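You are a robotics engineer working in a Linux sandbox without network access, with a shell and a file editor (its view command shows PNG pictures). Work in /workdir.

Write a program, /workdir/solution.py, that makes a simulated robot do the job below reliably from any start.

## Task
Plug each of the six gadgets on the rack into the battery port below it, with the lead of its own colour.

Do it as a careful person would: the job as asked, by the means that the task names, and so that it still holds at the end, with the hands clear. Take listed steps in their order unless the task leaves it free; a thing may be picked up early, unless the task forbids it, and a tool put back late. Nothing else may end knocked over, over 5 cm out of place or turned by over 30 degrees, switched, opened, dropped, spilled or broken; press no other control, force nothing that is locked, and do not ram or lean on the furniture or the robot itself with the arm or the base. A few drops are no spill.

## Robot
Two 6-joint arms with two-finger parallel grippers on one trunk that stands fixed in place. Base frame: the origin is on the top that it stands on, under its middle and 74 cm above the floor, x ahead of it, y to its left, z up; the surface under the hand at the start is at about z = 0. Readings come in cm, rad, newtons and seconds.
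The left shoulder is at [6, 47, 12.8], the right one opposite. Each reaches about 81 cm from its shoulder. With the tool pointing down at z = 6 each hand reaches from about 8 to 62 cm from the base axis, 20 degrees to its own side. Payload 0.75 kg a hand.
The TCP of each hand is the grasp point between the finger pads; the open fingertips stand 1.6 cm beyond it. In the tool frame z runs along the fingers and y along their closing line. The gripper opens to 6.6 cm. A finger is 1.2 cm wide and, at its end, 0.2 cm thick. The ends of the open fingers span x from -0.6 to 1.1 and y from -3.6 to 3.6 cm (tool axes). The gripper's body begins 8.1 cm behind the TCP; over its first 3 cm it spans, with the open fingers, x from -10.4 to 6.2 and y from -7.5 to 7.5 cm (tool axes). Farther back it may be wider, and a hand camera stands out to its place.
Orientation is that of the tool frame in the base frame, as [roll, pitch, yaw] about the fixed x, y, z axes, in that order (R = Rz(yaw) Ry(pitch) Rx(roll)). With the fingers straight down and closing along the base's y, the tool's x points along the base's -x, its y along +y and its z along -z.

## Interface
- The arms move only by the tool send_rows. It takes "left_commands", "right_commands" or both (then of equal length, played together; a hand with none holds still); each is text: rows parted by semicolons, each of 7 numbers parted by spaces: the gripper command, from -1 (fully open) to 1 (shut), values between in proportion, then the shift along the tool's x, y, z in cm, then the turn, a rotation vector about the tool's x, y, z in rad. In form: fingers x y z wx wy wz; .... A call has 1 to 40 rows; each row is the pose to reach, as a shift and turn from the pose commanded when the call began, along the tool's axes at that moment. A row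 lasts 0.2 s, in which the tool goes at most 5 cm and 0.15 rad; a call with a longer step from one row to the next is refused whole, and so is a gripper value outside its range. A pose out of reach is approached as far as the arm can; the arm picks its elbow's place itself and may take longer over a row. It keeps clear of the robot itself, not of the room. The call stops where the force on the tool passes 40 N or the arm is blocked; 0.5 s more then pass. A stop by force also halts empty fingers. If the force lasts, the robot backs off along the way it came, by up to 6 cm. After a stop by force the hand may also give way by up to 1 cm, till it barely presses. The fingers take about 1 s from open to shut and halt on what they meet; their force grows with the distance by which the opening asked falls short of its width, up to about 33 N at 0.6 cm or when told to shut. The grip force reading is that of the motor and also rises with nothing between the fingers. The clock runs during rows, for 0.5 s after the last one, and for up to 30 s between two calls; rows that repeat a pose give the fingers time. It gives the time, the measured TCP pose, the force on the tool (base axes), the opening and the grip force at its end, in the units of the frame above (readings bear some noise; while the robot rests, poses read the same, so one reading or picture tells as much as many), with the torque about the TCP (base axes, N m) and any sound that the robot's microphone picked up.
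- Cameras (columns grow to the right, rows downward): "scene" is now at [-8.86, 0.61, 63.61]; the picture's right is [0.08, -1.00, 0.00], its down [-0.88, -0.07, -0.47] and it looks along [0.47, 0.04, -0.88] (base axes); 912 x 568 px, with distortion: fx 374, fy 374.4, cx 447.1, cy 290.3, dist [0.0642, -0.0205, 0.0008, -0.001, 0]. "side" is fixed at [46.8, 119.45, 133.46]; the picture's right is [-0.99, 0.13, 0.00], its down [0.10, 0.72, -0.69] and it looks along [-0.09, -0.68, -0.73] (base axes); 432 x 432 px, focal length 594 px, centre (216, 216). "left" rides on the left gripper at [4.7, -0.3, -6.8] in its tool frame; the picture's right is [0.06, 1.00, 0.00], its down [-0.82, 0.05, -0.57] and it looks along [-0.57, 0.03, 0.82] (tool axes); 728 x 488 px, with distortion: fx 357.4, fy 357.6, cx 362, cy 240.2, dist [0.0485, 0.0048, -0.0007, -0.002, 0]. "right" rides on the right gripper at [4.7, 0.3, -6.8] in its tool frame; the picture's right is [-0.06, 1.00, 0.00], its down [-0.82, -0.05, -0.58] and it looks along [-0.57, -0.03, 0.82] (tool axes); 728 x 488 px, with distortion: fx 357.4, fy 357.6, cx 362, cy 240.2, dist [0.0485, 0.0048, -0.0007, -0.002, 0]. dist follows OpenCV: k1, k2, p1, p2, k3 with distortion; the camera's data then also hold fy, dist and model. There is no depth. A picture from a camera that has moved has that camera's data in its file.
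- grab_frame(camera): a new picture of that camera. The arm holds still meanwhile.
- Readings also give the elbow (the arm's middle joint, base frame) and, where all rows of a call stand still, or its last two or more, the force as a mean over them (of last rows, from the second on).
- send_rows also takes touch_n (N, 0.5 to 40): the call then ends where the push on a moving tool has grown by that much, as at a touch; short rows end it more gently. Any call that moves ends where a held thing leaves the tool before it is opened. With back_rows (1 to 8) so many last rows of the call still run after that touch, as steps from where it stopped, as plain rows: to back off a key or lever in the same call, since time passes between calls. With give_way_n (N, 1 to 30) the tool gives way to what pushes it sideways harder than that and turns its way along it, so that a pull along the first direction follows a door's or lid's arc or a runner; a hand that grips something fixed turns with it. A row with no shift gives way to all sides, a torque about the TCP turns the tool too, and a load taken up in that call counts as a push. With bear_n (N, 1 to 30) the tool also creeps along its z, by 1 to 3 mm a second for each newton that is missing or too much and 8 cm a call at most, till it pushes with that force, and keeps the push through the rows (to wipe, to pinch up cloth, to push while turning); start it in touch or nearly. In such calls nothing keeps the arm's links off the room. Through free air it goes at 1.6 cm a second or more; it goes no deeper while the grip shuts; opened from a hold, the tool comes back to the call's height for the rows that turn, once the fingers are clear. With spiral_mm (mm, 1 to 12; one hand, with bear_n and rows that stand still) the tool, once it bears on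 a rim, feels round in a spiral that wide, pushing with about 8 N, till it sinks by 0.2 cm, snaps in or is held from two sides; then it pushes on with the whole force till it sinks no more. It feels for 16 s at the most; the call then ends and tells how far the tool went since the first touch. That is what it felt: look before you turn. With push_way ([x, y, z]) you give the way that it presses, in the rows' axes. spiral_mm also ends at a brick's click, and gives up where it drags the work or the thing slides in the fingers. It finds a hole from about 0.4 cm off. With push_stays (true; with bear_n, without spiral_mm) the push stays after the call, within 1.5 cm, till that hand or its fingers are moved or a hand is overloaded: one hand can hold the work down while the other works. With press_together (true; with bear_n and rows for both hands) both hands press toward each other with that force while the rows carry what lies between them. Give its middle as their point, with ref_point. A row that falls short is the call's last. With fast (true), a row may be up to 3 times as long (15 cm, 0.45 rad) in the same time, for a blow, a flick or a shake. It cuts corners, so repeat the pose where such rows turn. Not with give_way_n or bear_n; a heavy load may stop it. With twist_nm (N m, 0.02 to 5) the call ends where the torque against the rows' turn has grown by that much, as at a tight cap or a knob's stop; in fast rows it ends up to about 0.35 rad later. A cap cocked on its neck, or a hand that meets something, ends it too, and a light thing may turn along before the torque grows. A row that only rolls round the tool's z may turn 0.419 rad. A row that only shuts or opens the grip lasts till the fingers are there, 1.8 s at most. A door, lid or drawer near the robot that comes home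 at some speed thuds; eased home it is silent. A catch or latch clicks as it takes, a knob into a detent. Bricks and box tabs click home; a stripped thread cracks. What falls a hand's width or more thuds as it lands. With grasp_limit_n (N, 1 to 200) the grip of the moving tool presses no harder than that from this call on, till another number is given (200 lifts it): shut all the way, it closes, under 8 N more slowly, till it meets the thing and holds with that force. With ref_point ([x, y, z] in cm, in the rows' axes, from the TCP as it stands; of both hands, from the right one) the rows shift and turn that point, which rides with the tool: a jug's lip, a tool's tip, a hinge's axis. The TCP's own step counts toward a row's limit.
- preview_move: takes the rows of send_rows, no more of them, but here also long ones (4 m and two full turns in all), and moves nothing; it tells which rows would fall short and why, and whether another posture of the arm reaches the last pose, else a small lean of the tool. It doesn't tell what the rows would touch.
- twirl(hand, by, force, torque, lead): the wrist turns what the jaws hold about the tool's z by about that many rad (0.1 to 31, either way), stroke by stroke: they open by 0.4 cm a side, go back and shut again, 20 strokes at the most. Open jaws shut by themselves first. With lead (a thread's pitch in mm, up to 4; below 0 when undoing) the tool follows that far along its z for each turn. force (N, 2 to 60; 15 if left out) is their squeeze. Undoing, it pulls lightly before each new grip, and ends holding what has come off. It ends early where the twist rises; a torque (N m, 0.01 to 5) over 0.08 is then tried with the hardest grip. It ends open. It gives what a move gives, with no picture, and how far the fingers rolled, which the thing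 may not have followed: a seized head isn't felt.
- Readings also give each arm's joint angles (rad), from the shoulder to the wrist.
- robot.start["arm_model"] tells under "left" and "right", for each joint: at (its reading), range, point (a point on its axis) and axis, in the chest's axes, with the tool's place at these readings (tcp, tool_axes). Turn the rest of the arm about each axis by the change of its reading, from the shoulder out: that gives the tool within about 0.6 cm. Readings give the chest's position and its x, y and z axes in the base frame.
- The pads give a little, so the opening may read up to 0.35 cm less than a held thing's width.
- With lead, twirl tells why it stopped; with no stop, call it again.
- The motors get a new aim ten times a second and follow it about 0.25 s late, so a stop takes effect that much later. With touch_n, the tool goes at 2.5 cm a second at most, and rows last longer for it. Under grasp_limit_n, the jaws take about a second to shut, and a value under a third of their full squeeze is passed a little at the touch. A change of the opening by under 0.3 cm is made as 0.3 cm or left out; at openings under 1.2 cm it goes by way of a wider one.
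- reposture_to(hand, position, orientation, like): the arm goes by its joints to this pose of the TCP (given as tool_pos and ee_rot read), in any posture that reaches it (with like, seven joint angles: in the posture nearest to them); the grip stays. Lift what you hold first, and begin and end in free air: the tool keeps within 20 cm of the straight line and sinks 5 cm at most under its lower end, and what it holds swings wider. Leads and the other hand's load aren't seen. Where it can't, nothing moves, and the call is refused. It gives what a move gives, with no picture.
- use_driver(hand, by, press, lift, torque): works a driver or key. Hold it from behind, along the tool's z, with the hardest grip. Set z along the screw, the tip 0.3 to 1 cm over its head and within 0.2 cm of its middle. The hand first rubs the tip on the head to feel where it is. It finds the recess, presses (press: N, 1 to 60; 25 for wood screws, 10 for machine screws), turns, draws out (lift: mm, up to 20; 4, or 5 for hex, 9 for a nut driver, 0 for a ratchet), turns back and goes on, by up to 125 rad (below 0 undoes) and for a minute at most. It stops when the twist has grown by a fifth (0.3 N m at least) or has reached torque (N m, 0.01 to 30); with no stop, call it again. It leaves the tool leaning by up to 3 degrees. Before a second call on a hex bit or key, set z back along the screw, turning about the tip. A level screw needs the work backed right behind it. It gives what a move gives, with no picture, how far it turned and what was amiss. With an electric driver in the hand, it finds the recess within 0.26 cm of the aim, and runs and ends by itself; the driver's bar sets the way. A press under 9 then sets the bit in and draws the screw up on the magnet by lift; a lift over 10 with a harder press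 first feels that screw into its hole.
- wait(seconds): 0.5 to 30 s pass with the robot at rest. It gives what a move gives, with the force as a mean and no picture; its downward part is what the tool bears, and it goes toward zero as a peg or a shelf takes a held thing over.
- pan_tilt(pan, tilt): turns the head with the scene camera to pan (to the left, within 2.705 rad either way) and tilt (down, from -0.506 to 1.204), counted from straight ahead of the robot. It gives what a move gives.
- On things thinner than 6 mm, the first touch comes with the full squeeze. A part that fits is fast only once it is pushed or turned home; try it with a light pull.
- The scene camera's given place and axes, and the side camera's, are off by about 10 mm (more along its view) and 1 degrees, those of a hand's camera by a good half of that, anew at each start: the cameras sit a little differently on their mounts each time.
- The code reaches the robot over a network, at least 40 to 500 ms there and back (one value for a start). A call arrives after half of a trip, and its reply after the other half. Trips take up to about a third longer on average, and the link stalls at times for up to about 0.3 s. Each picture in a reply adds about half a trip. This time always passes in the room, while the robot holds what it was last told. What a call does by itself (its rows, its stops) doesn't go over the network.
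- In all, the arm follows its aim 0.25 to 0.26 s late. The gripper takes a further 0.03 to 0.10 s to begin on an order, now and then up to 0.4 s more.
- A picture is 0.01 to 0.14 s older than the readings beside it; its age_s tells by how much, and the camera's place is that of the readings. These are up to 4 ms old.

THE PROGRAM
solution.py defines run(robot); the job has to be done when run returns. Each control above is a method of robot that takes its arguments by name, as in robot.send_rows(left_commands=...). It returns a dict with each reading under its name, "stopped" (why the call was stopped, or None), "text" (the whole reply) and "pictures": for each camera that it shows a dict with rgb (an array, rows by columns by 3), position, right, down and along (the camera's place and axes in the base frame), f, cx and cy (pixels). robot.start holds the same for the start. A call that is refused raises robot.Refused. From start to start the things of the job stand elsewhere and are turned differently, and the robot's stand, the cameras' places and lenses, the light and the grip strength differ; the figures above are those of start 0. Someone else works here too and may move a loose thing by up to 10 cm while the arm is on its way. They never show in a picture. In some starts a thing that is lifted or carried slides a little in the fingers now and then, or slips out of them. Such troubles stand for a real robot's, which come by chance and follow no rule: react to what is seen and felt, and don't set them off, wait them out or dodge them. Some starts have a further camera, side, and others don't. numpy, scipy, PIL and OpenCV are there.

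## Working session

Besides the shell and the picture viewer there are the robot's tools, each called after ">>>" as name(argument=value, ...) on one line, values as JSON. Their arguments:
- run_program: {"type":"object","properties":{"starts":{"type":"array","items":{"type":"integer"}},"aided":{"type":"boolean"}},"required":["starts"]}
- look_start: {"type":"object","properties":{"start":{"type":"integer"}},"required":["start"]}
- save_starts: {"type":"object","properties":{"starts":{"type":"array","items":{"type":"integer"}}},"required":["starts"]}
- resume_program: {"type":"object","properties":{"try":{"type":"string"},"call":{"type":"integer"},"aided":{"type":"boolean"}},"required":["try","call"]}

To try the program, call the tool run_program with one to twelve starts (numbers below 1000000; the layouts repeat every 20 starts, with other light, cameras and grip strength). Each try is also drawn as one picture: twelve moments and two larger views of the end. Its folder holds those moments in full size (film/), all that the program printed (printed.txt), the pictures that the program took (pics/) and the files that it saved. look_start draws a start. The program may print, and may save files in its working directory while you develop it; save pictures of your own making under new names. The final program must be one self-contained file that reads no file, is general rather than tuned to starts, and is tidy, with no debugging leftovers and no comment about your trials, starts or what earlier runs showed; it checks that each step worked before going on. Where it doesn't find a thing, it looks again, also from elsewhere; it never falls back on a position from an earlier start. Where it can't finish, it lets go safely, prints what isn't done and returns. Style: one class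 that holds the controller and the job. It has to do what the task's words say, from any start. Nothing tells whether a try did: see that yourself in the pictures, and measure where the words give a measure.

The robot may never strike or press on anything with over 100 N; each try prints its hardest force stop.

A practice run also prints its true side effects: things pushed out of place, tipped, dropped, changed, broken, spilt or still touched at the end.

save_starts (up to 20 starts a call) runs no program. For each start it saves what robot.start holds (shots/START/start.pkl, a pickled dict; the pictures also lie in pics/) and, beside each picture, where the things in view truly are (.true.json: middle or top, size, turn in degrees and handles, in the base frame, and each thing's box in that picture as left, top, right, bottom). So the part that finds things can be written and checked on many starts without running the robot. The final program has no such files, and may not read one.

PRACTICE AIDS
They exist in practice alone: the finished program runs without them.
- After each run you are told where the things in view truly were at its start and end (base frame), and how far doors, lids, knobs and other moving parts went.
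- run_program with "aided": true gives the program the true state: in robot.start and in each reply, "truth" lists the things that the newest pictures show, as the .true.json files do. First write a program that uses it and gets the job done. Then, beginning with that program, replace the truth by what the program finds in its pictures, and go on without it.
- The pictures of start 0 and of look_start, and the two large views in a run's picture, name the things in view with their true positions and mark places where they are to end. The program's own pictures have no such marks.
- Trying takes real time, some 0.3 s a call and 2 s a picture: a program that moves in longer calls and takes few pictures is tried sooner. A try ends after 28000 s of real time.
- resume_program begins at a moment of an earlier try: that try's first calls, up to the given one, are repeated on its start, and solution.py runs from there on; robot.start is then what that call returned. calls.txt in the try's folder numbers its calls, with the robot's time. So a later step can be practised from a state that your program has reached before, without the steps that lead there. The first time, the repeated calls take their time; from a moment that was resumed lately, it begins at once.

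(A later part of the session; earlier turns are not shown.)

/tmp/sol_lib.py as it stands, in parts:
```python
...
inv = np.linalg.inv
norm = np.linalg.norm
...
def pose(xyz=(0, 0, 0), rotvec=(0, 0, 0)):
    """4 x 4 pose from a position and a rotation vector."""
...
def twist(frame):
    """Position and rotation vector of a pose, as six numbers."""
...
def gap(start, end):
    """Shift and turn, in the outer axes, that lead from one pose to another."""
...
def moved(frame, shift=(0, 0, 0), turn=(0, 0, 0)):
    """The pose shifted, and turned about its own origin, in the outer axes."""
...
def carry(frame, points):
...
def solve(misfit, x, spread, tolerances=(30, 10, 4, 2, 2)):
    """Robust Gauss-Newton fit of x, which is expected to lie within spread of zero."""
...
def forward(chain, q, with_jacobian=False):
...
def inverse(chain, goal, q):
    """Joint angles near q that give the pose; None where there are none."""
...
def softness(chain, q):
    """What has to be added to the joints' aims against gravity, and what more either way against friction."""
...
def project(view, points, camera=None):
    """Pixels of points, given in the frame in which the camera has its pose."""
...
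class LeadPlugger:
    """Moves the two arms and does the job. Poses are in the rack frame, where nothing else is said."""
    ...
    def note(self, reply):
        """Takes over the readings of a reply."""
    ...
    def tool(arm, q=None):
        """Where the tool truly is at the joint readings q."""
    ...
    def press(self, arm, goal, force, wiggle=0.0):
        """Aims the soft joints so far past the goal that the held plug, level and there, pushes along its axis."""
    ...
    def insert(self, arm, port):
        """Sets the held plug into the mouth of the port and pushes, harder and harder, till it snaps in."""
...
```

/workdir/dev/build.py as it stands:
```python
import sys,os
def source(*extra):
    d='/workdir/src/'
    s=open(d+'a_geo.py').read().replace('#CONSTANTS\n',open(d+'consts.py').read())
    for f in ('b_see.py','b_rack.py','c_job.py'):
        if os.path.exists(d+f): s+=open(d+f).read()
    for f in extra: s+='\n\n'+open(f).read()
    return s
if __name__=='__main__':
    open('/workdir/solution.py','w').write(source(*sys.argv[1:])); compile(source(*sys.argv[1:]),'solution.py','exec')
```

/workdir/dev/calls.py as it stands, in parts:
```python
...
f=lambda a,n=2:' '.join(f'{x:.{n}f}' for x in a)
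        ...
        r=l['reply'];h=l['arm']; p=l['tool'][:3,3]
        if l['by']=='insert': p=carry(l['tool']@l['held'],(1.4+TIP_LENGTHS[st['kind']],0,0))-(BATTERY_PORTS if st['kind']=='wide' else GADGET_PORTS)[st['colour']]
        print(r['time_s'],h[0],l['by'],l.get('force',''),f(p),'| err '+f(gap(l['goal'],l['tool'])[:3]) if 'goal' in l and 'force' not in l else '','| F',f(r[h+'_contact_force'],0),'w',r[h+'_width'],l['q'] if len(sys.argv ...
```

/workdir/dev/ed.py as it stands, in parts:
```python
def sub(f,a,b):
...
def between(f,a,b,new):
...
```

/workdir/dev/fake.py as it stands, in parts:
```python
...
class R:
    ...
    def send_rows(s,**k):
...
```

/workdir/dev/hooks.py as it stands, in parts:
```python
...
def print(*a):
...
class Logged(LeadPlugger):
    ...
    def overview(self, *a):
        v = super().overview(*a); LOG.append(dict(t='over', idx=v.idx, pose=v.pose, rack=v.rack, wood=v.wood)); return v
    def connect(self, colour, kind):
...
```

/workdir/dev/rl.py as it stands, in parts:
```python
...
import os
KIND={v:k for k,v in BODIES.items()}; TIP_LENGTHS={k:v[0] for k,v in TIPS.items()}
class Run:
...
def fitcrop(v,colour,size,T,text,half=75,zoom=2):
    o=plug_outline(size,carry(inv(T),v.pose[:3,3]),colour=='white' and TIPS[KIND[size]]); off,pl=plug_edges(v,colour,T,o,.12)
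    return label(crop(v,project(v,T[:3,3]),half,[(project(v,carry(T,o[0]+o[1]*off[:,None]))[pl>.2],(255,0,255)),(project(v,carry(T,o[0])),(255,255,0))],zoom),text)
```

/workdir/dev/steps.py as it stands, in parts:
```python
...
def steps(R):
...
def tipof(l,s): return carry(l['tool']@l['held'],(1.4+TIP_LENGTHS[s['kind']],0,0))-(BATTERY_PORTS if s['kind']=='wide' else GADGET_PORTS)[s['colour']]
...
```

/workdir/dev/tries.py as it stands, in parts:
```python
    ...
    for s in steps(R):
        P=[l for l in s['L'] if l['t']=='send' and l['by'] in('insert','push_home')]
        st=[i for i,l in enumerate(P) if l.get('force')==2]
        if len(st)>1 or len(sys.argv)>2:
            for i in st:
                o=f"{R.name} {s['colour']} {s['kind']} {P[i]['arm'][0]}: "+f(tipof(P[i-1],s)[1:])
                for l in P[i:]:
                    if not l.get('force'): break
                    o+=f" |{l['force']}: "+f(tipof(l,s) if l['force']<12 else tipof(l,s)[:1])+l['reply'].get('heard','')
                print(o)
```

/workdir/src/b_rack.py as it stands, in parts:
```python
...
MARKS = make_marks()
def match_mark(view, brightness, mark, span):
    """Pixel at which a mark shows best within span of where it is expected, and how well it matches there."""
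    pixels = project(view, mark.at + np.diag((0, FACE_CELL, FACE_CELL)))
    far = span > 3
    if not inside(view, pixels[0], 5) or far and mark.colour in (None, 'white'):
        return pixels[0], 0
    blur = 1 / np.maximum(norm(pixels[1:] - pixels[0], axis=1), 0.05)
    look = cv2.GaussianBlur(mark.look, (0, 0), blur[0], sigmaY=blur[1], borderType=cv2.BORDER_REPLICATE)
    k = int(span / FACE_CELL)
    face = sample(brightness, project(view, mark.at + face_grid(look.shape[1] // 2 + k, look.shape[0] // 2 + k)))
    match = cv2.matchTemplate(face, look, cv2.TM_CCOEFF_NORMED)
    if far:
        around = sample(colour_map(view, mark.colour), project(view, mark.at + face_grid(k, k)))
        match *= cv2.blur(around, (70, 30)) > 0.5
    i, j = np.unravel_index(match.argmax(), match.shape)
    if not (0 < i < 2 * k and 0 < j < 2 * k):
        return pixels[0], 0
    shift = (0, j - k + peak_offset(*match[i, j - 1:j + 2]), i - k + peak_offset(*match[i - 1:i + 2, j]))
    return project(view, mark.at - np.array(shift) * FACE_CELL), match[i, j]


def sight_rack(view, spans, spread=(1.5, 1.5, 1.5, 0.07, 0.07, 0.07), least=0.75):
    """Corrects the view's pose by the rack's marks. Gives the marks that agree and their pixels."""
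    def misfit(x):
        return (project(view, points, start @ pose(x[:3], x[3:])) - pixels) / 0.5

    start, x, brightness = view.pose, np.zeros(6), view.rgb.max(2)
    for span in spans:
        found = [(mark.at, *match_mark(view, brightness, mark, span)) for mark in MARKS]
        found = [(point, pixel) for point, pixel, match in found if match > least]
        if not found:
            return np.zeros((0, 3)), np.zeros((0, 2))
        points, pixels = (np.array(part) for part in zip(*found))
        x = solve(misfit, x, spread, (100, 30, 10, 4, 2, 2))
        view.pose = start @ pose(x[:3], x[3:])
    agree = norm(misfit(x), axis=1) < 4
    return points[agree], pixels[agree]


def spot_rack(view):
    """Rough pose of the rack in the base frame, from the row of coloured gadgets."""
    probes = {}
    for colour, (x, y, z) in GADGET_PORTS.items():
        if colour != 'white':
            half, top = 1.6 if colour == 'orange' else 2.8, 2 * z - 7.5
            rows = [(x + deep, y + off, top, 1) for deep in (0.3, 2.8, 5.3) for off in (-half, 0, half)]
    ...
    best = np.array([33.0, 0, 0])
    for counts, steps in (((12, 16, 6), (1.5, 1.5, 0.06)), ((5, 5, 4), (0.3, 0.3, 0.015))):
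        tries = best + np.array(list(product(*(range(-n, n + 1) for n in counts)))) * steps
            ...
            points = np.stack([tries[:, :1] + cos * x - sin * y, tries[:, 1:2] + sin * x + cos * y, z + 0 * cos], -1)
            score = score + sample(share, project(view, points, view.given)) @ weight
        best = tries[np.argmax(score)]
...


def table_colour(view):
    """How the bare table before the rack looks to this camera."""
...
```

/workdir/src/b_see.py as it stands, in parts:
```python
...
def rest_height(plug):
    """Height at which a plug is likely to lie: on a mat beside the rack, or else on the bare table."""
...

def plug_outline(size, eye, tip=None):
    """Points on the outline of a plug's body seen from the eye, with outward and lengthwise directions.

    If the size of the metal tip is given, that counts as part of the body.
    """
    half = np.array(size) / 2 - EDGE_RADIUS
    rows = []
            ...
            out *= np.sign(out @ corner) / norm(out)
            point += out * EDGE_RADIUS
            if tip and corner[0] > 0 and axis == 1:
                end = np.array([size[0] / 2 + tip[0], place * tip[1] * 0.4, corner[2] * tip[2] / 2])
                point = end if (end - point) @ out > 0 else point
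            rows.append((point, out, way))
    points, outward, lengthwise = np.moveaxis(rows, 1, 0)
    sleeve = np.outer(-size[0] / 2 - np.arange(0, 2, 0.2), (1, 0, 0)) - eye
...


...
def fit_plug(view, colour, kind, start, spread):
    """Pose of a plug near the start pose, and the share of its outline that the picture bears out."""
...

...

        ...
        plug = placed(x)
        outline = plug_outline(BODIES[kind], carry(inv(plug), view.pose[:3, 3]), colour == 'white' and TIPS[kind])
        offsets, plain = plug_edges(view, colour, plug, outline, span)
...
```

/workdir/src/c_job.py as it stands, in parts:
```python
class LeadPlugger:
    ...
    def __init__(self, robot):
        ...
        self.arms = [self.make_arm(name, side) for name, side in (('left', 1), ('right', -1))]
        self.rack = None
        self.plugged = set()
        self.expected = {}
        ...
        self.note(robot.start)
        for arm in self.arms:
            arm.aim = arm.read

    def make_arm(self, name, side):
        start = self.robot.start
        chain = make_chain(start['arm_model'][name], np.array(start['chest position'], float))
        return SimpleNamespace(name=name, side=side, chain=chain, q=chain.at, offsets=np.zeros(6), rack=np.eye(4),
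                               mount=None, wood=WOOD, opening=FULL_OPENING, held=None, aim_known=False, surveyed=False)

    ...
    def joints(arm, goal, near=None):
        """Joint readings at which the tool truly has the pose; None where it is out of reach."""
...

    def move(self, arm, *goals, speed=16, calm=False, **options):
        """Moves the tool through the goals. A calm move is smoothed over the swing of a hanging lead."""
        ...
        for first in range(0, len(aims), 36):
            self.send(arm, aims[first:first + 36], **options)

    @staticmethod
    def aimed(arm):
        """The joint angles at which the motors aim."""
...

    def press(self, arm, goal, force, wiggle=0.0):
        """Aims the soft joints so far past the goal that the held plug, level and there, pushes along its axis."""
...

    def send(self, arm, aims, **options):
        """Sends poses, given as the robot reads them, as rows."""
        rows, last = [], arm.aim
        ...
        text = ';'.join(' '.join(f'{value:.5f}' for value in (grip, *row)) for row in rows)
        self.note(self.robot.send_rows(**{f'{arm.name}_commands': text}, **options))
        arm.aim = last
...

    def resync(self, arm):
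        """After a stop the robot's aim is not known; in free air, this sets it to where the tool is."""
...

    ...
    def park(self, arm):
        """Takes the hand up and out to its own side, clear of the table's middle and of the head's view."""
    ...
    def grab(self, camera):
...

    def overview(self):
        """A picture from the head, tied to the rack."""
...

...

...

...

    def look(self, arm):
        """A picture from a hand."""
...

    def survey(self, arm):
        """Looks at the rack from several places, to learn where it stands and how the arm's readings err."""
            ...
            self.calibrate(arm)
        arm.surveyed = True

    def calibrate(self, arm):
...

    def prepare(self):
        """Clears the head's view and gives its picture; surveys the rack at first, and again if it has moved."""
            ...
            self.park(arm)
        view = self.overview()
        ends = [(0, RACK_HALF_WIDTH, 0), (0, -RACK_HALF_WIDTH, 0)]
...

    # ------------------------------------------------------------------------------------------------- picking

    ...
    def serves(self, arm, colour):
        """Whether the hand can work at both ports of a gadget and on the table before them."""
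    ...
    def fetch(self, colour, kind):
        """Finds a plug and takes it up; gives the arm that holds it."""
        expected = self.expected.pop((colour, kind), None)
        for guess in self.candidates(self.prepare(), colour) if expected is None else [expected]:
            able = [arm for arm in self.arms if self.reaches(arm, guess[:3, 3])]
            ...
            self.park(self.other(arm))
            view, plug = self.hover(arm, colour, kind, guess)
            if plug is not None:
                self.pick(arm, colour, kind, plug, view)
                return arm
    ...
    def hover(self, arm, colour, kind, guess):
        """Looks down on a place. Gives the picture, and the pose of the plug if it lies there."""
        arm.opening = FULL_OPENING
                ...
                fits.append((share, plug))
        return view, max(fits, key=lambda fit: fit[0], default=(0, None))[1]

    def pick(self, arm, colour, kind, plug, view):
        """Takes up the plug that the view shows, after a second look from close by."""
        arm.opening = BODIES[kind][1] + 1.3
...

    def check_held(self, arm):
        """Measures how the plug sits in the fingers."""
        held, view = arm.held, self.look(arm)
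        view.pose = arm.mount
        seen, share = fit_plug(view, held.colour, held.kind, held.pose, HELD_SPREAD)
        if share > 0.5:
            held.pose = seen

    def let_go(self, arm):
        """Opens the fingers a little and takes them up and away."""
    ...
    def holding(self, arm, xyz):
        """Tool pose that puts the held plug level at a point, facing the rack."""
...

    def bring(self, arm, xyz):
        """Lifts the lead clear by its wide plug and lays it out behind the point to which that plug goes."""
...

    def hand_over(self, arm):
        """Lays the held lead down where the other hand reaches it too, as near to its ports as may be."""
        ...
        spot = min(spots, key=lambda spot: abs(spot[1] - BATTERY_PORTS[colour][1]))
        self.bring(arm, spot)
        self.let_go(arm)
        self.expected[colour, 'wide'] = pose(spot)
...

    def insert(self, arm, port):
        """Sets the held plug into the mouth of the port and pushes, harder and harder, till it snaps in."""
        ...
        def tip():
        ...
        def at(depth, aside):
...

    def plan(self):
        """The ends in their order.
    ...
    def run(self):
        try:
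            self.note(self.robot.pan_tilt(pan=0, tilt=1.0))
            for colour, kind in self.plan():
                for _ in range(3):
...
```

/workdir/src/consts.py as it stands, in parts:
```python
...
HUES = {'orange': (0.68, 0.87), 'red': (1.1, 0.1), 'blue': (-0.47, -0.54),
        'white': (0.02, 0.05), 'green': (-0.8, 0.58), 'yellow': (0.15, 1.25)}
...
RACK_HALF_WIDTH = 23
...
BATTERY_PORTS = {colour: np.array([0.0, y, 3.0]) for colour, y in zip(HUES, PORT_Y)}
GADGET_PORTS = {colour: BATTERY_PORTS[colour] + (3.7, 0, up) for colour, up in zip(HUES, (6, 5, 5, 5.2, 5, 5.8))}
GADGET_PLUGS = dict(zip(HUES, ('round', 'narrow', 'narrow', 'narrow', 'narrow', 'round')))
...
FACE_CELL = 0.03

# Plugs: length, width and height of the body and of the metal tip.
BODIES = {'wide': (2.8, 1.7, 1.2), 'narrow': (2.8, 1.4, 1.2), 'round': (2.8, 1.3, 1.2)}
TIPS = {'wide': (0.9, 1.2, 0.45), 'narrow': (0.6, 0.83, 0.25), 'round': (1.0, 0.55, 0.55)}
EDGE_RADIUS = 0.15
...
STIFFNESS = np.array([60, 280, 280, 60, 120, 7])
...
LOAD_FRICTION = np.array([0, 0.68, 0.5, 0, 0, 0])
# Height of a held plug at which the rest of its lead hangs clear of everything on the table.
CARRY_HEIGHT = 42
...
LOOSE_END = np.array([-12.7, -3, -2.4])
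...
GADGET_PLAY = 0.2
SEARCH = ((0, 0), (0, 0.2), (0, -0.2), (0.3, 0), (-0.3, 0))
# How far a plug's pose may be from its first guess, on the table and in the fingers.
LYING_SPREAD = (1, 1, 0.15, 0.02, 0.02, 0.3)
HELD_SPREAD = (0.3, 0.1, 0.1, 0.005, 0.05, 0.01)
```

>>> resume_program(try="009_start11", call=85)

```text
start 11: the program ran to its end; ended at 192 s after 9 calls; force stops 0; side effects: charge red lead a is still touched; picture: runs/010_start11/film.png
truly, at the start (base frame, cm): orange lead middle [26.1, 24.1, 0.9]; orange wide plug middle [39.9, 24.0, 1.2], turned -95.0 degrees; orange round plug middle [32.1, 21.9, 1.2], turned -95.0 degrees; red lead middle [29.8, -41.0, 0.9]; red wide plug middle [43.5, -39.7, 1.2], turned -89.0 degrees; red narrow plug middle [35.8, -42.7, 1.2], turned -89.0 degrees; blue lead middle [27.1, 36.3, 0.9]; blue wide plug middle [40.9, 36.2, 1.2], turned -95.0 degrees; blue narrow plug middle [33.0, 34.0, 1.2], turned -95.0 degrees; white lead middle [29.9, -47.1, 0.9]; white wide plug middle [43.6, -45.8, 1.2], turned -89.0 degrees; white narrow plug middle [35.9, -48.8, 1.2], turned -89.0 degrees; green lead middle [26.6, 30.3, 0.9]; green wide plug middle [40.4, 30.1, 1.2], turned -95.0 degrees; green narrow plug middle [32.5, 28.0, 1.2], turned -95.0 degrees; yellow lead middle [29.7, -35.0, 0.9]
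truly, at the end (base frame, cm): orange lead middle [26.1, 24.1, 0.9]; orange wide plug middle [39.9, 24.0, 1.2], turned -95.0 degrees; orange round plug middle [32.1, 21.9, 1.2], turned -95.0 degrees; red lead middle [10.7, 9.2, 0.6]; red wide plug middle [24.8, 6.4, 3.0], turned -94.0 degrees; red narrow plug middle [12.2, 2.5, 0.6], turned -123.0 degrees; blue lead middle [27.1, 36.3, 0.9]; blue wide plug middle [40.9, 36.2, 1.2], turned -95.0 degrees; blue narrow plug middle [33.0, 34.0, 1.2], turned -95.0 degrees; white lead middle [29.9, -47.1, 0.9]; white wide plug middle [43.6, -45.8, 1.2], turned -89.0 degrees; white narrow plug middle [35.9, -48.8, 1.2], turned -89.0 degrees; green lead middle [26.6, 30.3, 0.9]; green wide plug middle [40.4, 30.1, 1.2], turned -95.0 degrees; green narrow plug middle [32.5, 28.0, 1.2], turned -95.0 degrees; yellow lead middle [29.7, -35.0, 0.9]
[-0.105 -0.008 -0.009 -0.043 -0.002 -0.   ]
16 173.4 [-0.018 -0.031 -0.01 ] [-18.8   2.   -1.9]  []
[-0.119 -0.02  -0.012 -0.057 -0.004  0.001]
18 174.9 [-0.017 -0.041 -0.01 ] [-22.7   4.4  -4.5]  []
[-0.126 -0.031 -0.012 -0.06  -0.004  0.005]
19 176.2 [-0.017 -0.041 -0.01 ] [-21.5  -3.6  -6.5]  []
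20 177.8 [-0.001  0.01   0.01 ] [ 0.8 -1.8 -2.7] stopped in row 2 (left hand): the arm was blocked; the commanded pose is now the measured one [('stopped in row 2 (left hand)', 'the arm was blocked; the commanded pose is now the measured one')]
22 181.6 [0.009 0.011 0.01 ] [ 1.7 -1.4 -2.9] stopped in row 13 (left hand): the arm was blocked; the commanded pose is now the measured one [('stopped in row 13 (left hand)', 'the arm was blocked; the commanded pose is now the measured one')]
bear 22 186.9 [0.02  0.001 0.01 ] [-0.2 -0.5 -2.3] stopped in row 10 (left hand): the arm was blocked; the commanded pose is now the measured one [('stopped in row 10 (left hand)', 'the arm was blocked; the commanded pose is now the measured one')]
bear 26 191.7 [0.04  0.003 0.02 ] [ 0.9 -1.  -2.5] stopped in row 7 (left hand): the arm was blocked; the commanded pose is now the measured one [('stopped in row 7 (left hand)', 'the arm was blocked; the commanded pose is now the measured one')]
15, 0.11, 0.21]
right_wrist_torque: [0.0, 0.06, 0.01]
right_width: 2.79
right_finger_force: 0.0
right_joint angles: [-0.044, -0.391, 0.0, 1.92, 0.059, 1.627, 0.028]
right_elbow: [0.1, -46.72, 42.8]
left joints allow a turn about the tool's z of: [4.538, -1.396]
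chest position: [0.01, 0.0, 12.8]
chest axes: [[1.0, 0.0, 0.0], [0.0, 1.0, 0.0], [0.0, 0.0, 1.0]]
head pan, tilt: [0.002, 1.002]
stops so far: 5
stopped in row 7 (left hand): the arm was blocked; the commanded pose is now the measured one
```

```bash
cd /workdir && python3 - <<'E'
import sys; sys.path.insert(0,'/workdir/dev')
from steps import *
D=[]
for d in sorted(glob.glob('/workdir/runs/009*')+glob.glob('/workdir/runs/007*')):
    R=Run(d); t=0
    for l in R.L:
        if l['t']=='send' and l['arm'] in R.cal:
            ch=R.cal[l['arm']]['chain']; q=inverse(ch,l['aims'][-1],l['q']); g=gap(forward(ch,l['q']),l['aims'][-1])
            if q is not None: D.append((norm(g[:3]),norm(g[3:]),np.abs(q-l['q']).max(),bool(l['reply']['stopped']),bool(l['reply'].get('heard')),l['reply']['time_s']-t))
            t=l['reply']['time_s']
D=np.array(D); np.set_printoptions(precision=3); print(D[np.argsort(-D[:,0])][:14])
E
cat > dev/t4.py <<'E'
np.set_printoptions(precision=3, suppress=True, linewidth=200)
def run(robot):
    j = LeadPlugger(robot); a = j.arms[0]; a.opening = 0
    a.rack = pose(rotvec=(0, 0, -0.07)); a.held = SimpleNamespace(pose=pose((.22, 0, 1.34)))
    g = j.tool(a)
    def rep(t): print(t, j.reply['time_s'], gap(g, j.tool(a))[:3], a.force, (j.reply['stopped'] or '')[:170])
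    send = j.send
    for F, o in ((28, dict(touch_n=11)), (28, dict(touch_n=6)), (28, dict(grasp_limit_n=200)), (46, dict(fast=True)), (36, dict(fast=True, touch_n=15))):
        j.press(a, g, 14); rep(14)
        got = []; j.send = lambda arm, aims: got.extend(aims); j.press(a, g, F); j.send = send
        row = twist(inv(a.aim) @ got[-1]); print(norm(row[:3]), norm(row[3:]))
        try: j.note(robot.send_rows(left_commands='1 ' + ' '.join(f'{v:.4f}' for v in row), **o)); a.aim = a.read if j.reply['stopped'] else got[-1]; rep((F, o))
        except robot.Refused as e: print(e)
E
python3 dev/build.py dev/t4.py
```

```text
[[8.913 0.146 0.131 1.    1.    2.   ]
 [8.887 0.027 0.194 1.    0.    1.7  ]
 [8.108 0.138 0.12  0.    1.    1.4  ]
 [7.6   0.123 0.123 0.    1.    1.5  ]
 [7.531 0.128 0.12  0.    1.    1.5  ]
 [7.53  0.131 0.126 0.    0.    1.4  ]
 [7.519 0.129 0.121 0.    1.    1.4  ]
 [7.444 0.123 0.123 0.    1.    1.5  ]
 [7.215 0.126 0.112 0.    1.    1.5  ]
 [6.943 0.118 0.111 0.    1.    1.5  ]
 [6.895 0.117 0.117 0.    1.    1.5  ]
 [6.834 0.119 0.114 0.    1.    1.5  ]
 [6.822 0.112 0.134 1.    1.    2.   ]
 [6.792 0.112 0.104 0.    0.    1.4  ]]
```

>>> resume_program(try="009_start11", call=85)

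```text
start 11: the program ran to its end; ended at 192 s after 10 calls; force stops 0; side effects: charge red lead a is still touched; picture: runs/011_start11/film.png
truly, at the start (base frame, cm): orange lead middle [26.1, 24.1, 0.9]; orange wide plug middle [39.9, 24.0, 1.2], turned -95.0 degrees; orange round plug middle [32.1, 21.9, 1.2], turned -95.0 degrees; red lead middle [29.8, -41.0, 0.9]; red wide plug middle [43.5, -39.7, 1.2], turned -89.0 degrees; red narrow plug middle [35.8, -42.7, 1.2], turned -89.0 degrees; blue lead middle [27.1, 36.3, 0.9]; blue wide plug middle [40.9, 36.2, 1.2], turned -95.0 degrees; blue narrow plug middle [33.0, 34.0, 1.2], turned -95.0 degrees; white lead middle [29.9, -47.1, 0.9]; white wide plug middle [43.6, -45.8, 1.2], turned -89.0 degrees; white narrow plug middle [35.9, -48.8, 1.2], turned -89.0 degrees; green lead middle [26.6, 30.3, 0.9]; green wide plug middle [40.4, 30.1, 1.2], turned -95.0 degrees; green narrow plug middle [32.5, 28.0, 1.2], turned -95.0 degrees; yellow lead middle [29.7, -35.0, 0.9]
truly, at the end (base frame, cm): orange lead middle [26.1, 24.1, 0.9]; orange round plug middle [32.1, 21.9, 1.2], turned -95.0 degrees; red lead middle [15.8, 11.6, 0.7]; red wide plug middle [30.3, 9.1, 3.1], turned -96.0 degrees; red narrow plug middle [12.7, 1.8, 0.6], turned -164.0 degrees; blue lead middle [27.1, 36.3, 0.9]; blue narrow plug middle [33.0, 34.0, 1.2], turned -95.0 degrees; white lead middle [29.9, -47.1, 0.9]; white wide plug middle [43.6, -45.8, 1.2], turned -89.0 degrees; white narrow plug middle [35.9, -48.8, 1.2], turned -89.0 degrees; green lead middle [26.6, 30.3, 0.9]; green narrow plug middle [32.5, 28.0, 1.2], turned -95.0 degrees; yellow lead middle [29.7, -35.0, 0.9]; yellow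 wide plug middle [43.4, -33.6, 1.2], turned -89.0 degrees; yellow round plug middle [35.9, -36.6, 1.2], turned -89.0 degrees; red phone middle [42.4, 6.5, 7.9], turned -103.0 degrees
14 173.2 [-0.009 -0.021 -0.01 ] [-16.   -2.   -1.2] 
4.885081653453393 0.08102609683011222
(28, {'touch_n': 11}) 175.4 [-0.001  0.01   0.   ] [ 2.  -1.8 -1.9] stopped in row 1 (left hand): the arm was blocked; the commanded pose is now the measured one
14 178.0 [-0.009 -0.021 -0.01 ] [-16.6   1.7   0.1] 
4.893573382895357 0.08183947148043517
(28, {'touch_n': 6}) 179.7 [ 0. -0. -0.] [ 1.3 -0.6 -1.6] stopped in row 1 (left hand): the force on the tool changed by as much as was asked; the commanded pose now lies on the row's line, as far along as the tool got
14 182.3 [-0.008 -0.031 -0.   ] [-16.8   4.3  -2.3] 
4.8515625955824255 0.08310017587271086
(28, {'grasp_limit_n': 200}) 183.7 [0.009 0.011 0.01 ] [ 2.3 -2.  -4. ] stopped in row 1 (left hand): the arm was blocked; the commanded pose is now the measured one
14 186.3 [-0.008 -0.031 -0.   ] [-16.1   2.7  -0.9] 
10.88319345884616 0.18419832133159086
(46, {'fast': True}) 187.7 [0.801 0.297 0.11 ] [ 2.3  2.4 -4.3] stopped in row 1 (left hand): the arm was blocked; the commanded pose is now the measured one
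14 190.1 [0.783 0.265 0.13 ] [-11.    2.4  -3.7] 
7.505783999793661 0.1275128580039996
(36, {'fast': True, 'touch_n': 15}) 191.5 [5.25  3.045 0.26 ] [13.8  7.1  3.1] stopped in row 1 (left hand): the arm was blocked; the commanded pose is now the measured one
```

```bash
cd /workdir && python3 dev/calls.py 009_start2 122 130; awk '$2>122 && $2<130' runs/009_start2/calls.txt; cat > dev/t4.py <<'E'
np.set_printoptions(precision=3, suppress=True, linewidth=200)
def run(robot):
    j = LeadPlugger(robot); a = j.arms[1]; a.opening = 0
    a.rack = pose(rotvec=(0, 0, 0.075)); a.held = SimpleNamespace(pose=pose((.22, 0, 1.34)))
    g = j.tool(a)
    for F in range(16, 36, 2):
        try: j.press(a, g, F)
        except RuntimeError as e: print(e); break
        print(F, gap(g, j.tool(a))[:3], a.force)
        if gap(g, j.tool(a))[0] > 1: break
E
python3 dev/build.py dev/t4.py
```

```text
124.5 r insert 4 0.31 -0.07 -0.06  | F -1 3 -0 w 1.18   
126.0 r insert 8 0.86 0.01 -0.01  | F -15 -2 -0 w 1.18   
127.1 r insert 12 1.07 -0.00 0.01  | F -18 -2 -1 w 1.18  snap 
128.6 r insert 0 1.07 -0.03 0.01  | F -6 -3 -2 w 1.18   
80 124.5 s send_rows
81 126.0 s send_rows
82 127.1 s send_rows
83 128.6 s send_rows
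```

>>> resume_program(try="009_start2", call=83)

```text
start 2: the program ran to its end; ended at 140 s after 10 calls; force stops 0; side effects: charge yellow lead b is still touched; picture: runs/012_start2/film.png
truly, at the start (base frame, cm): orange lead middle [33.8, 17.7, 0.9]; orange wide plug middle [47.4, 19.7, 1.2], turned -86.0 degrees; orange round plug middle [40.1, 16.4, 1.2], turned -86.0 degrees; red lead middle [31.2, -46.0, 0.9]; red wide plug middle [45.0, -45.8, 1.2], turned -94.0 degrees; red narrow plug middle [37.1, -48.1, 1.2], turned -94.0 degrees; blue lead middle [33.0, 29.9, 0.9]; blue wide plug middle [46.6, 31.8, 1.2], turned -86.0 degrees; blue narrow plug middle [39.1, 28.5, 1.2], turned -86.0 degrees; white lead middle [30.8, -52.0, 0.9]; white wide plug middle [44.6, -51.9, 1.2], turned -94.0 degrees; white narrow plug middle [36.7, -54.2, 1.2], turned -94.0 degrees; green lead middle [33.4, 23.8, 0.9]; green wide plug middle [47.0, 25.8, 1.2], turned -86.0 degrees; green narrow plug middle [39.5, 22.5, 1.2], turned -86.0 degrees; yellow lead middle [31.7, -39.9, 0.9]
truly, at the end (base frame, cm): orange lead middle [33.8, 17.7, 0.9]; orange wide plug middle [47.4, 19.7, 1.2], turned -86.0 degrees; orange round plug middle [40.1, 16.4, 1.2], turned -86.0 degrees; red lead middle [31.2, -46.0, 0.9]; red wide plug middle [45.0, -45.8, 1.2], turned -94.0 degrees; red narrow plug middle [37.1, -48.1, 1.2], turned -94.0 degrees; blue lead middle [33.0, 29.9, 0.9]; blue wide plug middle [46.6, 31.8, 1.2], turned -86.0 degrees; blue narrow plug middle [39.1, 28.5, 1.2], turned -86.0 degrees; white lead middle [30.8, -52.0, 0.9]; white wide plug middle [44.6, -51.9, 1.2], turned -94.0 degrees; white narrow plug middle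 [36.7, -54.2, 1.2], turned -94.0 degrees; green lead middle [33.4, 23.8, 0.9]; green wide plug middle [47.0, 25.8, 1.2], turned -86.0 degrees; green narrow plug middle [39.5, 22.5, 1.2], turned -86.0 degrees; yellow lead middle [31.0, -34.1, 5.3]
16 [0.003 0.04  0.02 ] [-23.2  -3.3  -2.2]
18 [0.004 0.05  0.02 ] [-25.4  -2.5  -4. ]
20 [0.013 0.039 0.01 ] [-25.6  -1.9  -3.6]
22 [0.181 0.006 0.12 ] [-25.2  -0.9  -3.9]
24 [0.201 0.005 0.12 ] [-27.9  -1.3  -4.3]
26 [ 0.425 -0.082  0.19 ] [-25.7  -1.5  -6.2]
28 [ 0.543 -0.111  0.39 ] [-25.9  -0.2  -5.6]
30 [ 0.752 -0.137  0.41 ] [-31.   -4.   -0.6]
32 [ 0.762 -0.137  0.42 ] [-31.2  -2.   -1. ]
34 [ 2.184 -0.826  0.98 ] [-12.9   2.5  -3.6]
```

```bash
cd /workdir && cat > /tmp/e.py <<'E'
import sys; sys.path.insert(0,'/workdir/dev')
from ed import *
sub('b_see.py','''def plug_outline(size, eye, tip=None):
    """Points on the outline of a plug's body seen from the eye, with outward and lengthwise directions.

    If the size of the metal tip is given, that counts as part of the body.
    """''','''def plug_outline(size, eye, pale):
    """Points on the outline of a plug's body seen from the eye, with outward and lengthwise directions.

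    A pale body looks like its metal tip, so of its front only the shoulders are given.
    """''')
sub('b_see.py','''            point += out * EDGE_RADIUS
            if tip and corner[0] > 0 and axis == 1:
                end = np.array([size[0] / 2 + tip[0], place * tip[1] * 0.4, corner[2] * tip[2] / 2])
                point = end if (end - point) @ out > 0 else point
            rows.append((point, out, way))
''','''            shoulder = pale and corner[0] > 0 and axis == 1
            if shoulder:
                point[1] = np.copysign(half[1] + 0.02, place)
            rows.append((point + out * EDGE_RADIUS, out, way * (0.3 if shoulder else 1)))
''')
sub('b_see.py',"colour == 'white' and TIPS[kind])","colour == 'white')")
sub('/workdir/dev/rl.py',"colour=='white' and TIPS[KIND[size]])","colour=='white')")
sub('/workdir/dev/rl.py',"; TIP_LENGTHS={k:v[0] for k,v in TIPS.items()}","")
sub('consts.py',"TIPS = {'wide': (0.9, 1.2, 0.45), 'narrow': (0.6, 0.83, 0.25), 'round': (1.0, 0.55, 0.55)}","TIP_LENGTHS = {'wide': 0.9, 'narrow': 0.6, 'round': 1.0}")
sub('consts.py',"length, width and height of the body and of the metal tip.","length, width and height of the body, and length of the metal tip.")
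sub('consts.py',"# Height of a held","# The most, in rad, by which a lasting push may bend a joint; at a little more the robot stops as blocked.\nBEND_LIMIT = 0.1\n# Height of a held")
sub('b_rack.py','''"""Pixel at which a mark shows best within span of where it is expected, and how well it matches there."""''','''"""The point, within span of a mark and in its plane, at which it shows best, and how well it matches there."""''')
s=open('/workdir/src/b_rack.py').read().replace("return pixels[0], 0","return mark.at, 0").replace("return project(view, mark.at - np.array(shift) * FACE_CELL), match[i, j]","return mark.at - np.array(shift) * FACE_CELL, match[i, j]").replace("[(point, pixel) for point, pixel, match in found","[(point, project(view, seen)) for point, seen, match in found")
open('/workdir/src/b_rack.py','w').write(s)
sub('b_rack.py',"def spot_rack(",'''def sight_port(view, colour, kind):
    """Where the port for a plug shows from close by; None if it does not."""
    first = 3 * list(HUES).index(colour)
    gadget, battery, numeral = MARKS[first:first + 3]
    mark, brightness, eye = battery if kind == 'wide' else gadget, view.rgb.max(2), view.pose[:3, 3]
    for span, least in ((0.4, 0.55), (1.5, 0.75)):
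        seen, match = match_mark(view, brightness, mark, span)
        if match > least and (mark is gadget or match_mark(view, brightness, numeral, span)[1] > least):
            height = np.clip(seen[2], mark.at[2] - 0.1, mark.at[2] + 0.05)
            return eye + (seen - eye) * (height - eye[2]) / (seen[2] - eye[2])
    return None


def spot_rack(''')
sub('c_job.py',"def move(self, arm, *goals, speed=16, calm=False, **options):","def move(self, arm, *goals, speed=16, calm=False):")
sub('c_job.py',"""            self.send(arm, aims[first:first + 36], **options)
""","""            halt = self.send(arm, aims[first:first + 36])
            if halt:
                raise RuntimeError(halt)
""")
between('c_job.py',"    def press(","    def send(",'''    def press(self, arm, goal, force):
        """Aims the soft joints so far past the goal that the held plug, level and there, pushes along its axis.

        A wiggle frees the joints from their friction. What would bend them too far to last is added as a short shove.
        """
        q = self.joints(arm, goal, arm.q)
        if q is None:
            raise RuntimeError(f'the {arm.name} hand cannot reach the port')
        sag, band = softness(arm.chain, q)
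        jacobian = forward(arm.chain, q, True)[1]
        way, lever = arm.rack[:3, 0], (arm.rack @ goal)[:3, :3] @ arm.held.pose[:3, 3]
        bend = jacobian.T @ np.r_[way, np.cross(lever, way)] * force / 100 / STIFFNESS
        shove = bend * (1 - BEND_LIMIT / max(BEND_LIMIT, np.abs(bend).max()))
        start, end = self.aimed(arm), q + sag + bend - shove
        path = list(np.linspace(start, end, int(np.abs(end - start).max() / 0.015) + 3)[1:])
        if force:
            path += [end + (band + 0.004) * part for part in (1, -1, 1, -0.8, 0.5, 0)]
        if shove.any():
            path.append(end + shove * min(1, 4.6 / norm(jacobian[:3] @ shove), 0.13 / norm(jacobian[3:] @ shove)))
        self.send(arm, [forward(arm.chain, q) for q in path])

''')
sub('c_job.py','''def send(self, arm, aims, **options):
        """Sends poses, given as the robot reads them, as rows."""''','''def send(self, arm, aims):
        """Sends poses, given as the robot reads them, as rows. Gives the reason if they were cut short."""''')
between('c_job.py',"        self.note(self.robot.send_rows(","    def resync(",'''        self.note(self.robot.send_rows(**{f'{arm.name}_commands': text}))
        arm.aim = last
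        halt = self.reply['stopped'] or next((key for key in self.reply if 'as far as' in key), None)
        if halt:
            arm.aim, arm.aim_known = arm.read, False
        return halt

''')
between('c_job.py',"    def overview(","    def look(",'''    def find_rack(self):
        """Places the rack and the head's camera in the base frame, by the rack's marks."""
        def placed(x):
            return rough @ pose((x[0], x[1], 0), (0, 0, x[2]))

        def camera(x):
            return view.given @ pose(x[3:6], x[6:])

        for pan, tilt in ((0, 1.0), (0.1, 0.95), (-0.1, 1.05)):
            self.note(self.robot.pan_tilt(pan=pan, tilt=tilt))
            view = self.grab('scene')
            rough = spot_rack(view, view.given)
            view.pose = inv(rough) @ view.given
            view.wood = table_colour(view)
            points, pixels = sight_rack(view, (1.5, 0.6, 0.3), (1, 1, 1.5, 0.02, 0.02, 0.02), 0.7)
            if len(points) >= 4:
                break
        else:
            raise RuntimeError('the rack does not show in the head camera')
        x = solve(lambda x: (project(view, points, inv(placed(x)) @ camera(x)) - pixels) / 0.4, np.zeros(9),
                  (9, 9, 1, 0.7, 0.7, 2, 0.012, 0.012, 0.012))
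        self.rack = placed(x)
        self.head = SimpleNamespace(pose=camera(x), wood=view.wood, gadgets=spot_rack(view, camera(x)))

    def overview(self):
        """A picture from the head with the hands out of the way. If the rack has moved, its frame goes along."""
        for arm in self.arms:
            self.park(arm)
        view = self.grab('scene')
        view.wood = self.head.wood
        gadgets, ends = spot_rack(view, self.head.pose), [(0, RACK_HALF_WIDTH, 0), (0, -RACK_HALF_WIDTH, 0)]
        if np.abs(carry(gadgets, ends) - carry(self.head.gadgets, ends)).max() > 0.9:
            shift = inv(self.rack) @ gadgets @ inv(self.head.gadgets) @ self.rack
            self.head.gadgets, self.rack = gadgets, self.rack @ shift
            for arm in self.arms:
                arm.rack = arm.rack @ shift
        view.pose = inv(self.rack) @ self.head.pose
        return view

''')
sub('b_rack.py',"def spot_rack(view):","def spot_rack(view, camera):")
sub('b_rack.py',"project(view, points, view.given)","project(view, points, camera)")
sub('b_rack.py',"((5, 5, 4), (0.3, 0.3, 0.015))):","((8, 8, 6), (0.2, 0.2, 0.01))):")
between('c_job.py',"    def prepare(","    # ------------------------------------------------------------------------------------------------- picking","")
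sub('c_job.py',", surveyed=False","")
sub('c_job.py',"        arm.surveyed = True\n","")
sub('c_job.py',"        self.rack = None\n","        self.rack = self.head = None\n")
s=open('/workdir/src/c_job.py').read().replace("self.prepare()","self.overview()")
open('/workdir/src/c_job.py','w').write(s)
sub('c_job.py',"""            view, plug = self.hover(arm, colour, kind, guess)
            if plug is not None:
                self.pick(arm, colour, kind, plug, view)""","""            plug = self.hover(arm, colour, kind, guess)
            if plug is not None:
                self.pick(arm, colour, kind, plug)""")
sub('c_job.py',"Gives the picture, and the pose of","Gives the pose of")
sub('c_job.py',"return view, max(fits","return max(fits")
sub('c_job.py','''def pick(self, arm, colour, kind, plug, view):
        """Takes up the plug that the view shows, after''','''def pick(self, arm, colour, kind, plug):
        """Takes up a lying plug, after''')
between('c_job.py',"    def bring(","    def hand_over(",'''    def lift_lead(self, arm):
        """Lifts the whole lead by the held plug, and takes it back to before the rack."""
        x, y, _ = carry(self.tool(arm), arm.held.pose[:3, 3])
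        self.move(arm, self.tool(arm) @ pose((0, 0, -7)), self.holding(arm, (x - 5, y, CARRY_HEIGHT)),
                  self.holding(arm, (min(x - 5, -5), y, CARRY_HEIGHT)), speed=12, calm=True)

    def lay_lead(self, arm, xyz):
        """Takes the held plug to a point so that its hanging lead comes to lie behind it in a U."""
        x, y, z = xyz
        self.move(arm, self.holding(arm, (x, y - 2.5, CARRY_HEIGHT)), speed=12, calm=True)
        points = (x, y - 2.5, 31), (x - 6, y - 2.5, 23), (x - 7, y + 1.5, 10), (x - 5, y + 1.5, z + 1.5), xyz
        self.move(arm, *(self.holding(arm, point) for point in points), speed=9, calm=True)

''')
sub('c_job.py',"        self.bring(arm, spot)\n","        self.lift_lead(arm)\n        self.lay_lead(arm, spot)\n")
between('c_job.py',"    def insert(","    def plan(",'''    def tip(self, arm):
        """Where the tip of the held plug is."""
        return carry(self.tool(arm) @ arm.held.pose, (BODIES[arm.held.kind][0] / 2 + TIP_LENGTHS[arm.held.kind], 0, 0))

    def tip_at(self, arm, xyz):
        """Tool pose that puts the tip of the held plug at a point."""
        return self.holding(arm, np.subtract(xyz, (BODIES[arm.held.kind][0] / 2 + TIP_LENGTHS[arm.held.kind], 0, 0)))

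    def insert(self, arm):
        """Plugs in the held plug, which stands before its port. Where it misses the mouth, it is tried close by."""
        colour, kind = arm.held.colour, arm.held.kind
        port = sight_port(self.check_held(arm), colour, kind)
        if port is None:
            raise RuntimeError('its port is not where it was')
        port[0] += 0 if kind == 'wide' else GADGET_PLAY
        for aside in SEARCH:
            for depth in (-1.2, -0.7, -0.3, 0.15):
                self.move(arm, self.tip_at(arm, port + (depth, *aside)), speed=3)
            if self.push_home(arm, port + (0, *aside)):
                return
            self.move(arm, self.tip_at(arm, port + (-2.8, *aside)), speed=3)
            self.check_held(arm)
        raise RuntimeError('it does not go in')

    def push_home(self, arm, port):
        """Pushes the held plug harder and harder while it is in the port's mouth; tells whether it snapped in."""
        length, snapped, depths = TIP_LENGTHS[arm.held.kind], False, []
        for force in PUSHES:
            off = self.tip(arm) - port
            self.press(arm, self.tip_at(arm, port + (max(off[0], 0) + 0.25, *off[1:] / 2)), force)
            depths.append(self.tip(arm)[0] - port[0])
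            snapped = 'snap' in self.reply.get('heard', '')
            missed = force > 10 and depths[-1] < 0.3 and (force > 16 or depths[-1] < depths[0] + 0.08)
            if snapped or missed or depths[-1] > length + 0.8:
                break
        self.press(arm, self.tool(arm), 0)
        return snapped or 'snap' in self.reply.get('heard', '')

    def connect(self, colour, kind):
        """Plugs in one end of a lead."""
        arm = self.fetch(colour, kind)
        if kind == 'wide':
            if not self.serves(arm, colour):
                self.hand_over(arm)
                arm = self.fetch(colour, kind)
            self.lift_lead(arm)
            self.lay_lead(arm, BATTERY_PORTS[colour] - (4.5, 0, 0))
            self.expected[colour, GADGET_PLUGS[colour]] = pose(BATTERY_PORTS[colour] + LOOSE_END)
        else:
            self.move(arm, moved(self.tool(arm), (0, 0, 5)), self.holding(arm, GADGET_PORTS[colour] - (9, 0, -1)),
                      self.holding(arm, GADGET_PORTS[colour] - (4.8, 0, 0)), speed=8)
        self.insert(arm)
        self.plugged.add((colour, kind))
        self.let_go(arm)

    def recover(self):
        """After a step has failed, puts down what a hand holds and takes both hands up."""
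        for arm in self.arms:
            if arm.held and arm.width > 0.8:
                x, y, z = self.tip(arm)
                if z > 2.2 and (x < (0 if z < 6 else 3.7) or abs(y) > RACK_HALF_WIDTH):
                    self.move(arm, self.tip_at(arm, (min(x, -7), y, z)), self.tip_at(arm, (-9, y - 3, 1.5)), speed=8)
            self.let_go(arm)
            self.resync(arm)

''')
between('c_job.py',"    def check_held(","    def let_go(",'''    def check_held(self, arm):
        """Measures how the plug sits in the fingers, and gives the picture."""
        held, view, tool = arm.held, self.look(arm), self.tool(arm)
        seen, share = fit_plug(view, held.colour, held.kind, tool @ held.pose, HELD_SPREAD)
        if share > 0.5:
            held.pose = inv(tool) @ seen
        return view

''')
sub('c_job.py',"""            self.note(self.robot.pan_tilt(pan=0, tilt=1.0))
""","""            for arm in self.arms:
                self.park(arm)
            self.find_rack()
            for arm in self.arms:
                self.survey(arm)
                self.park(arm)
""")
sub('consts.py',"SEARCH = (","PUSHES = (3, 7, 11, 14, 17, 20, 23, 26)\nSEARCH = (")
sub('/workdir/dev/hooks.py',"rack=v.rack","rack=self.rack")
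sub('/workdir/dev/calls.py',"l['by']=='insert'","l['by'] in('insert','push_home')")
sub('/workdir/dev/tries.py',"l.get('force')==2","l.get('force')==3")
sub('/workdir/dev/tries.py',"f(tipof(P[i-1],s)[1:])","f(tipof(P[i-1],s))")
sub('/workdir/dev/tries.py',"l['force']<12","l['force']<10")
E
python3 /tmp/e.py; python3 dev/build.py dev/hooks.py dev/full.py; python3 - <<'E'
import sys; sys.path.insert(0,'/workdir/dev')
from steps import *
for d in sorted(glob.glob('/workdir/runs/009*')):
    R=Run(d); O=[l for l in R.L if l['t']=='over']; cam=O[0]['rack']@O[0]['pose']
    print(R.name,[f(twist(inv(O[0]['rack'])@spot_rack(R.view(l['idx'],l['pose'],O[0]['wood']),cam))[[0,1,5]]) for l in O])
    for s in steps(R):
        if s['colour']!='white': continue
        o='';held=None
        for l in s['L']:
            if l['t']=='fit' and l['by']=='pick':
                st=l['start'].copy(); st[2,3]=rest_height(st)
                plug,sh=fit_plug(R.view(*l['views'][-1]),s['colour'],s['kind'],st,LYING_SPREAD); o+=f' z {plug[2,3]-st[2,3]:+.2f} s{sh:.2f}'; held=None
            if l['t']=='send' and l['by']=='pick' and held is None and l['reply'][l['arm']+'_width']<2:
                x,_,z=carry(inv(l['tool']),plug[:3,3]); ax=l['tool'][:3,:3].T@plug[:3,0]; held=pose((x,0,z),(0,np.arctan2(-ax[2],ax[0]),0))
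            if l['t']=='fit' and l['by']=='check_held':
                idx=l['views'][-1][0]; held,sh=fit_plug(R.view(*l['views'][-1]),s['colour'],s['kind'],held,HELD_SPREAD)
            if l['t']=='send' and l.get('force')==0 and tipof(l,s)[0]>.55:
                print(R.name,s['colour'][:3],s['kind'][0],o,f'h{sh:.2f}','seat',f(tipof(dict(l,held=held),s)),sight_port(R.view(idx),s['colour'],s['kind']))
E
```

```text
009_0 ['0.12 -0.04 0.01', '0.12 -0.04 0.01', '0.12 -0.04 0.01', '0.32 -0.03 0.01', '0.32 -0.03 0.01', '0.32 -0.03 0.01', '0.32 -0.03 0.01']
009_0 whi w  z +0.08 s0.98 h0.89 seat 0.87 0.01 -0.21 [ 0.   -2.99  3.  ]
009_0 whi n  z -0.03 s0.99 h0.74 seat 0.71 0.03 -0.06 [ 3.7  -3.03  8.16]
009_11 ['-0.04 0.06 0.01', '0.16 0.08 0.01', '0.16 0.08 0.01']
009_18 ['0.05 0.13 0.00', '0.05 0.13 0.00', '0.05 0.13 0.00', '0.05 0.13 0.00', '0.05 0.13 0.00', '0.05 0.13 0.00', '0.25 -0.07 0.01', '0.25 -0.07 0.01', '0.25 -0.07 0.01']
009_18 whi w  z +0.03 s0.97 h0.99 seat 0.87 0.01 0.02 [ 0.   -3.03  2.99]
009_18 whi n  z +0.03 s0.97 h0.87 seat 0.71 0.09 -0.23 [ 3.7  -3.03  8.18]
009_2 ['-0.02 0.11 0.01', '0.18 0.10 0.01', '0.18 0.10 0.01', '0.18 0.10 0.01', '0.18 0.10 0.01', '0.18 0.10 0.01']
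009_2 whi w  z +0.10 s0.99 h0.97 seat 0.86 -0.02 -0.24 [ 0.   -3.    2.97]
009_2 whi n  z -0.03 s0.98 h0.87 seat 0.74 -0.13 -0.18 [ 3.7  -3.03  8.14]
```

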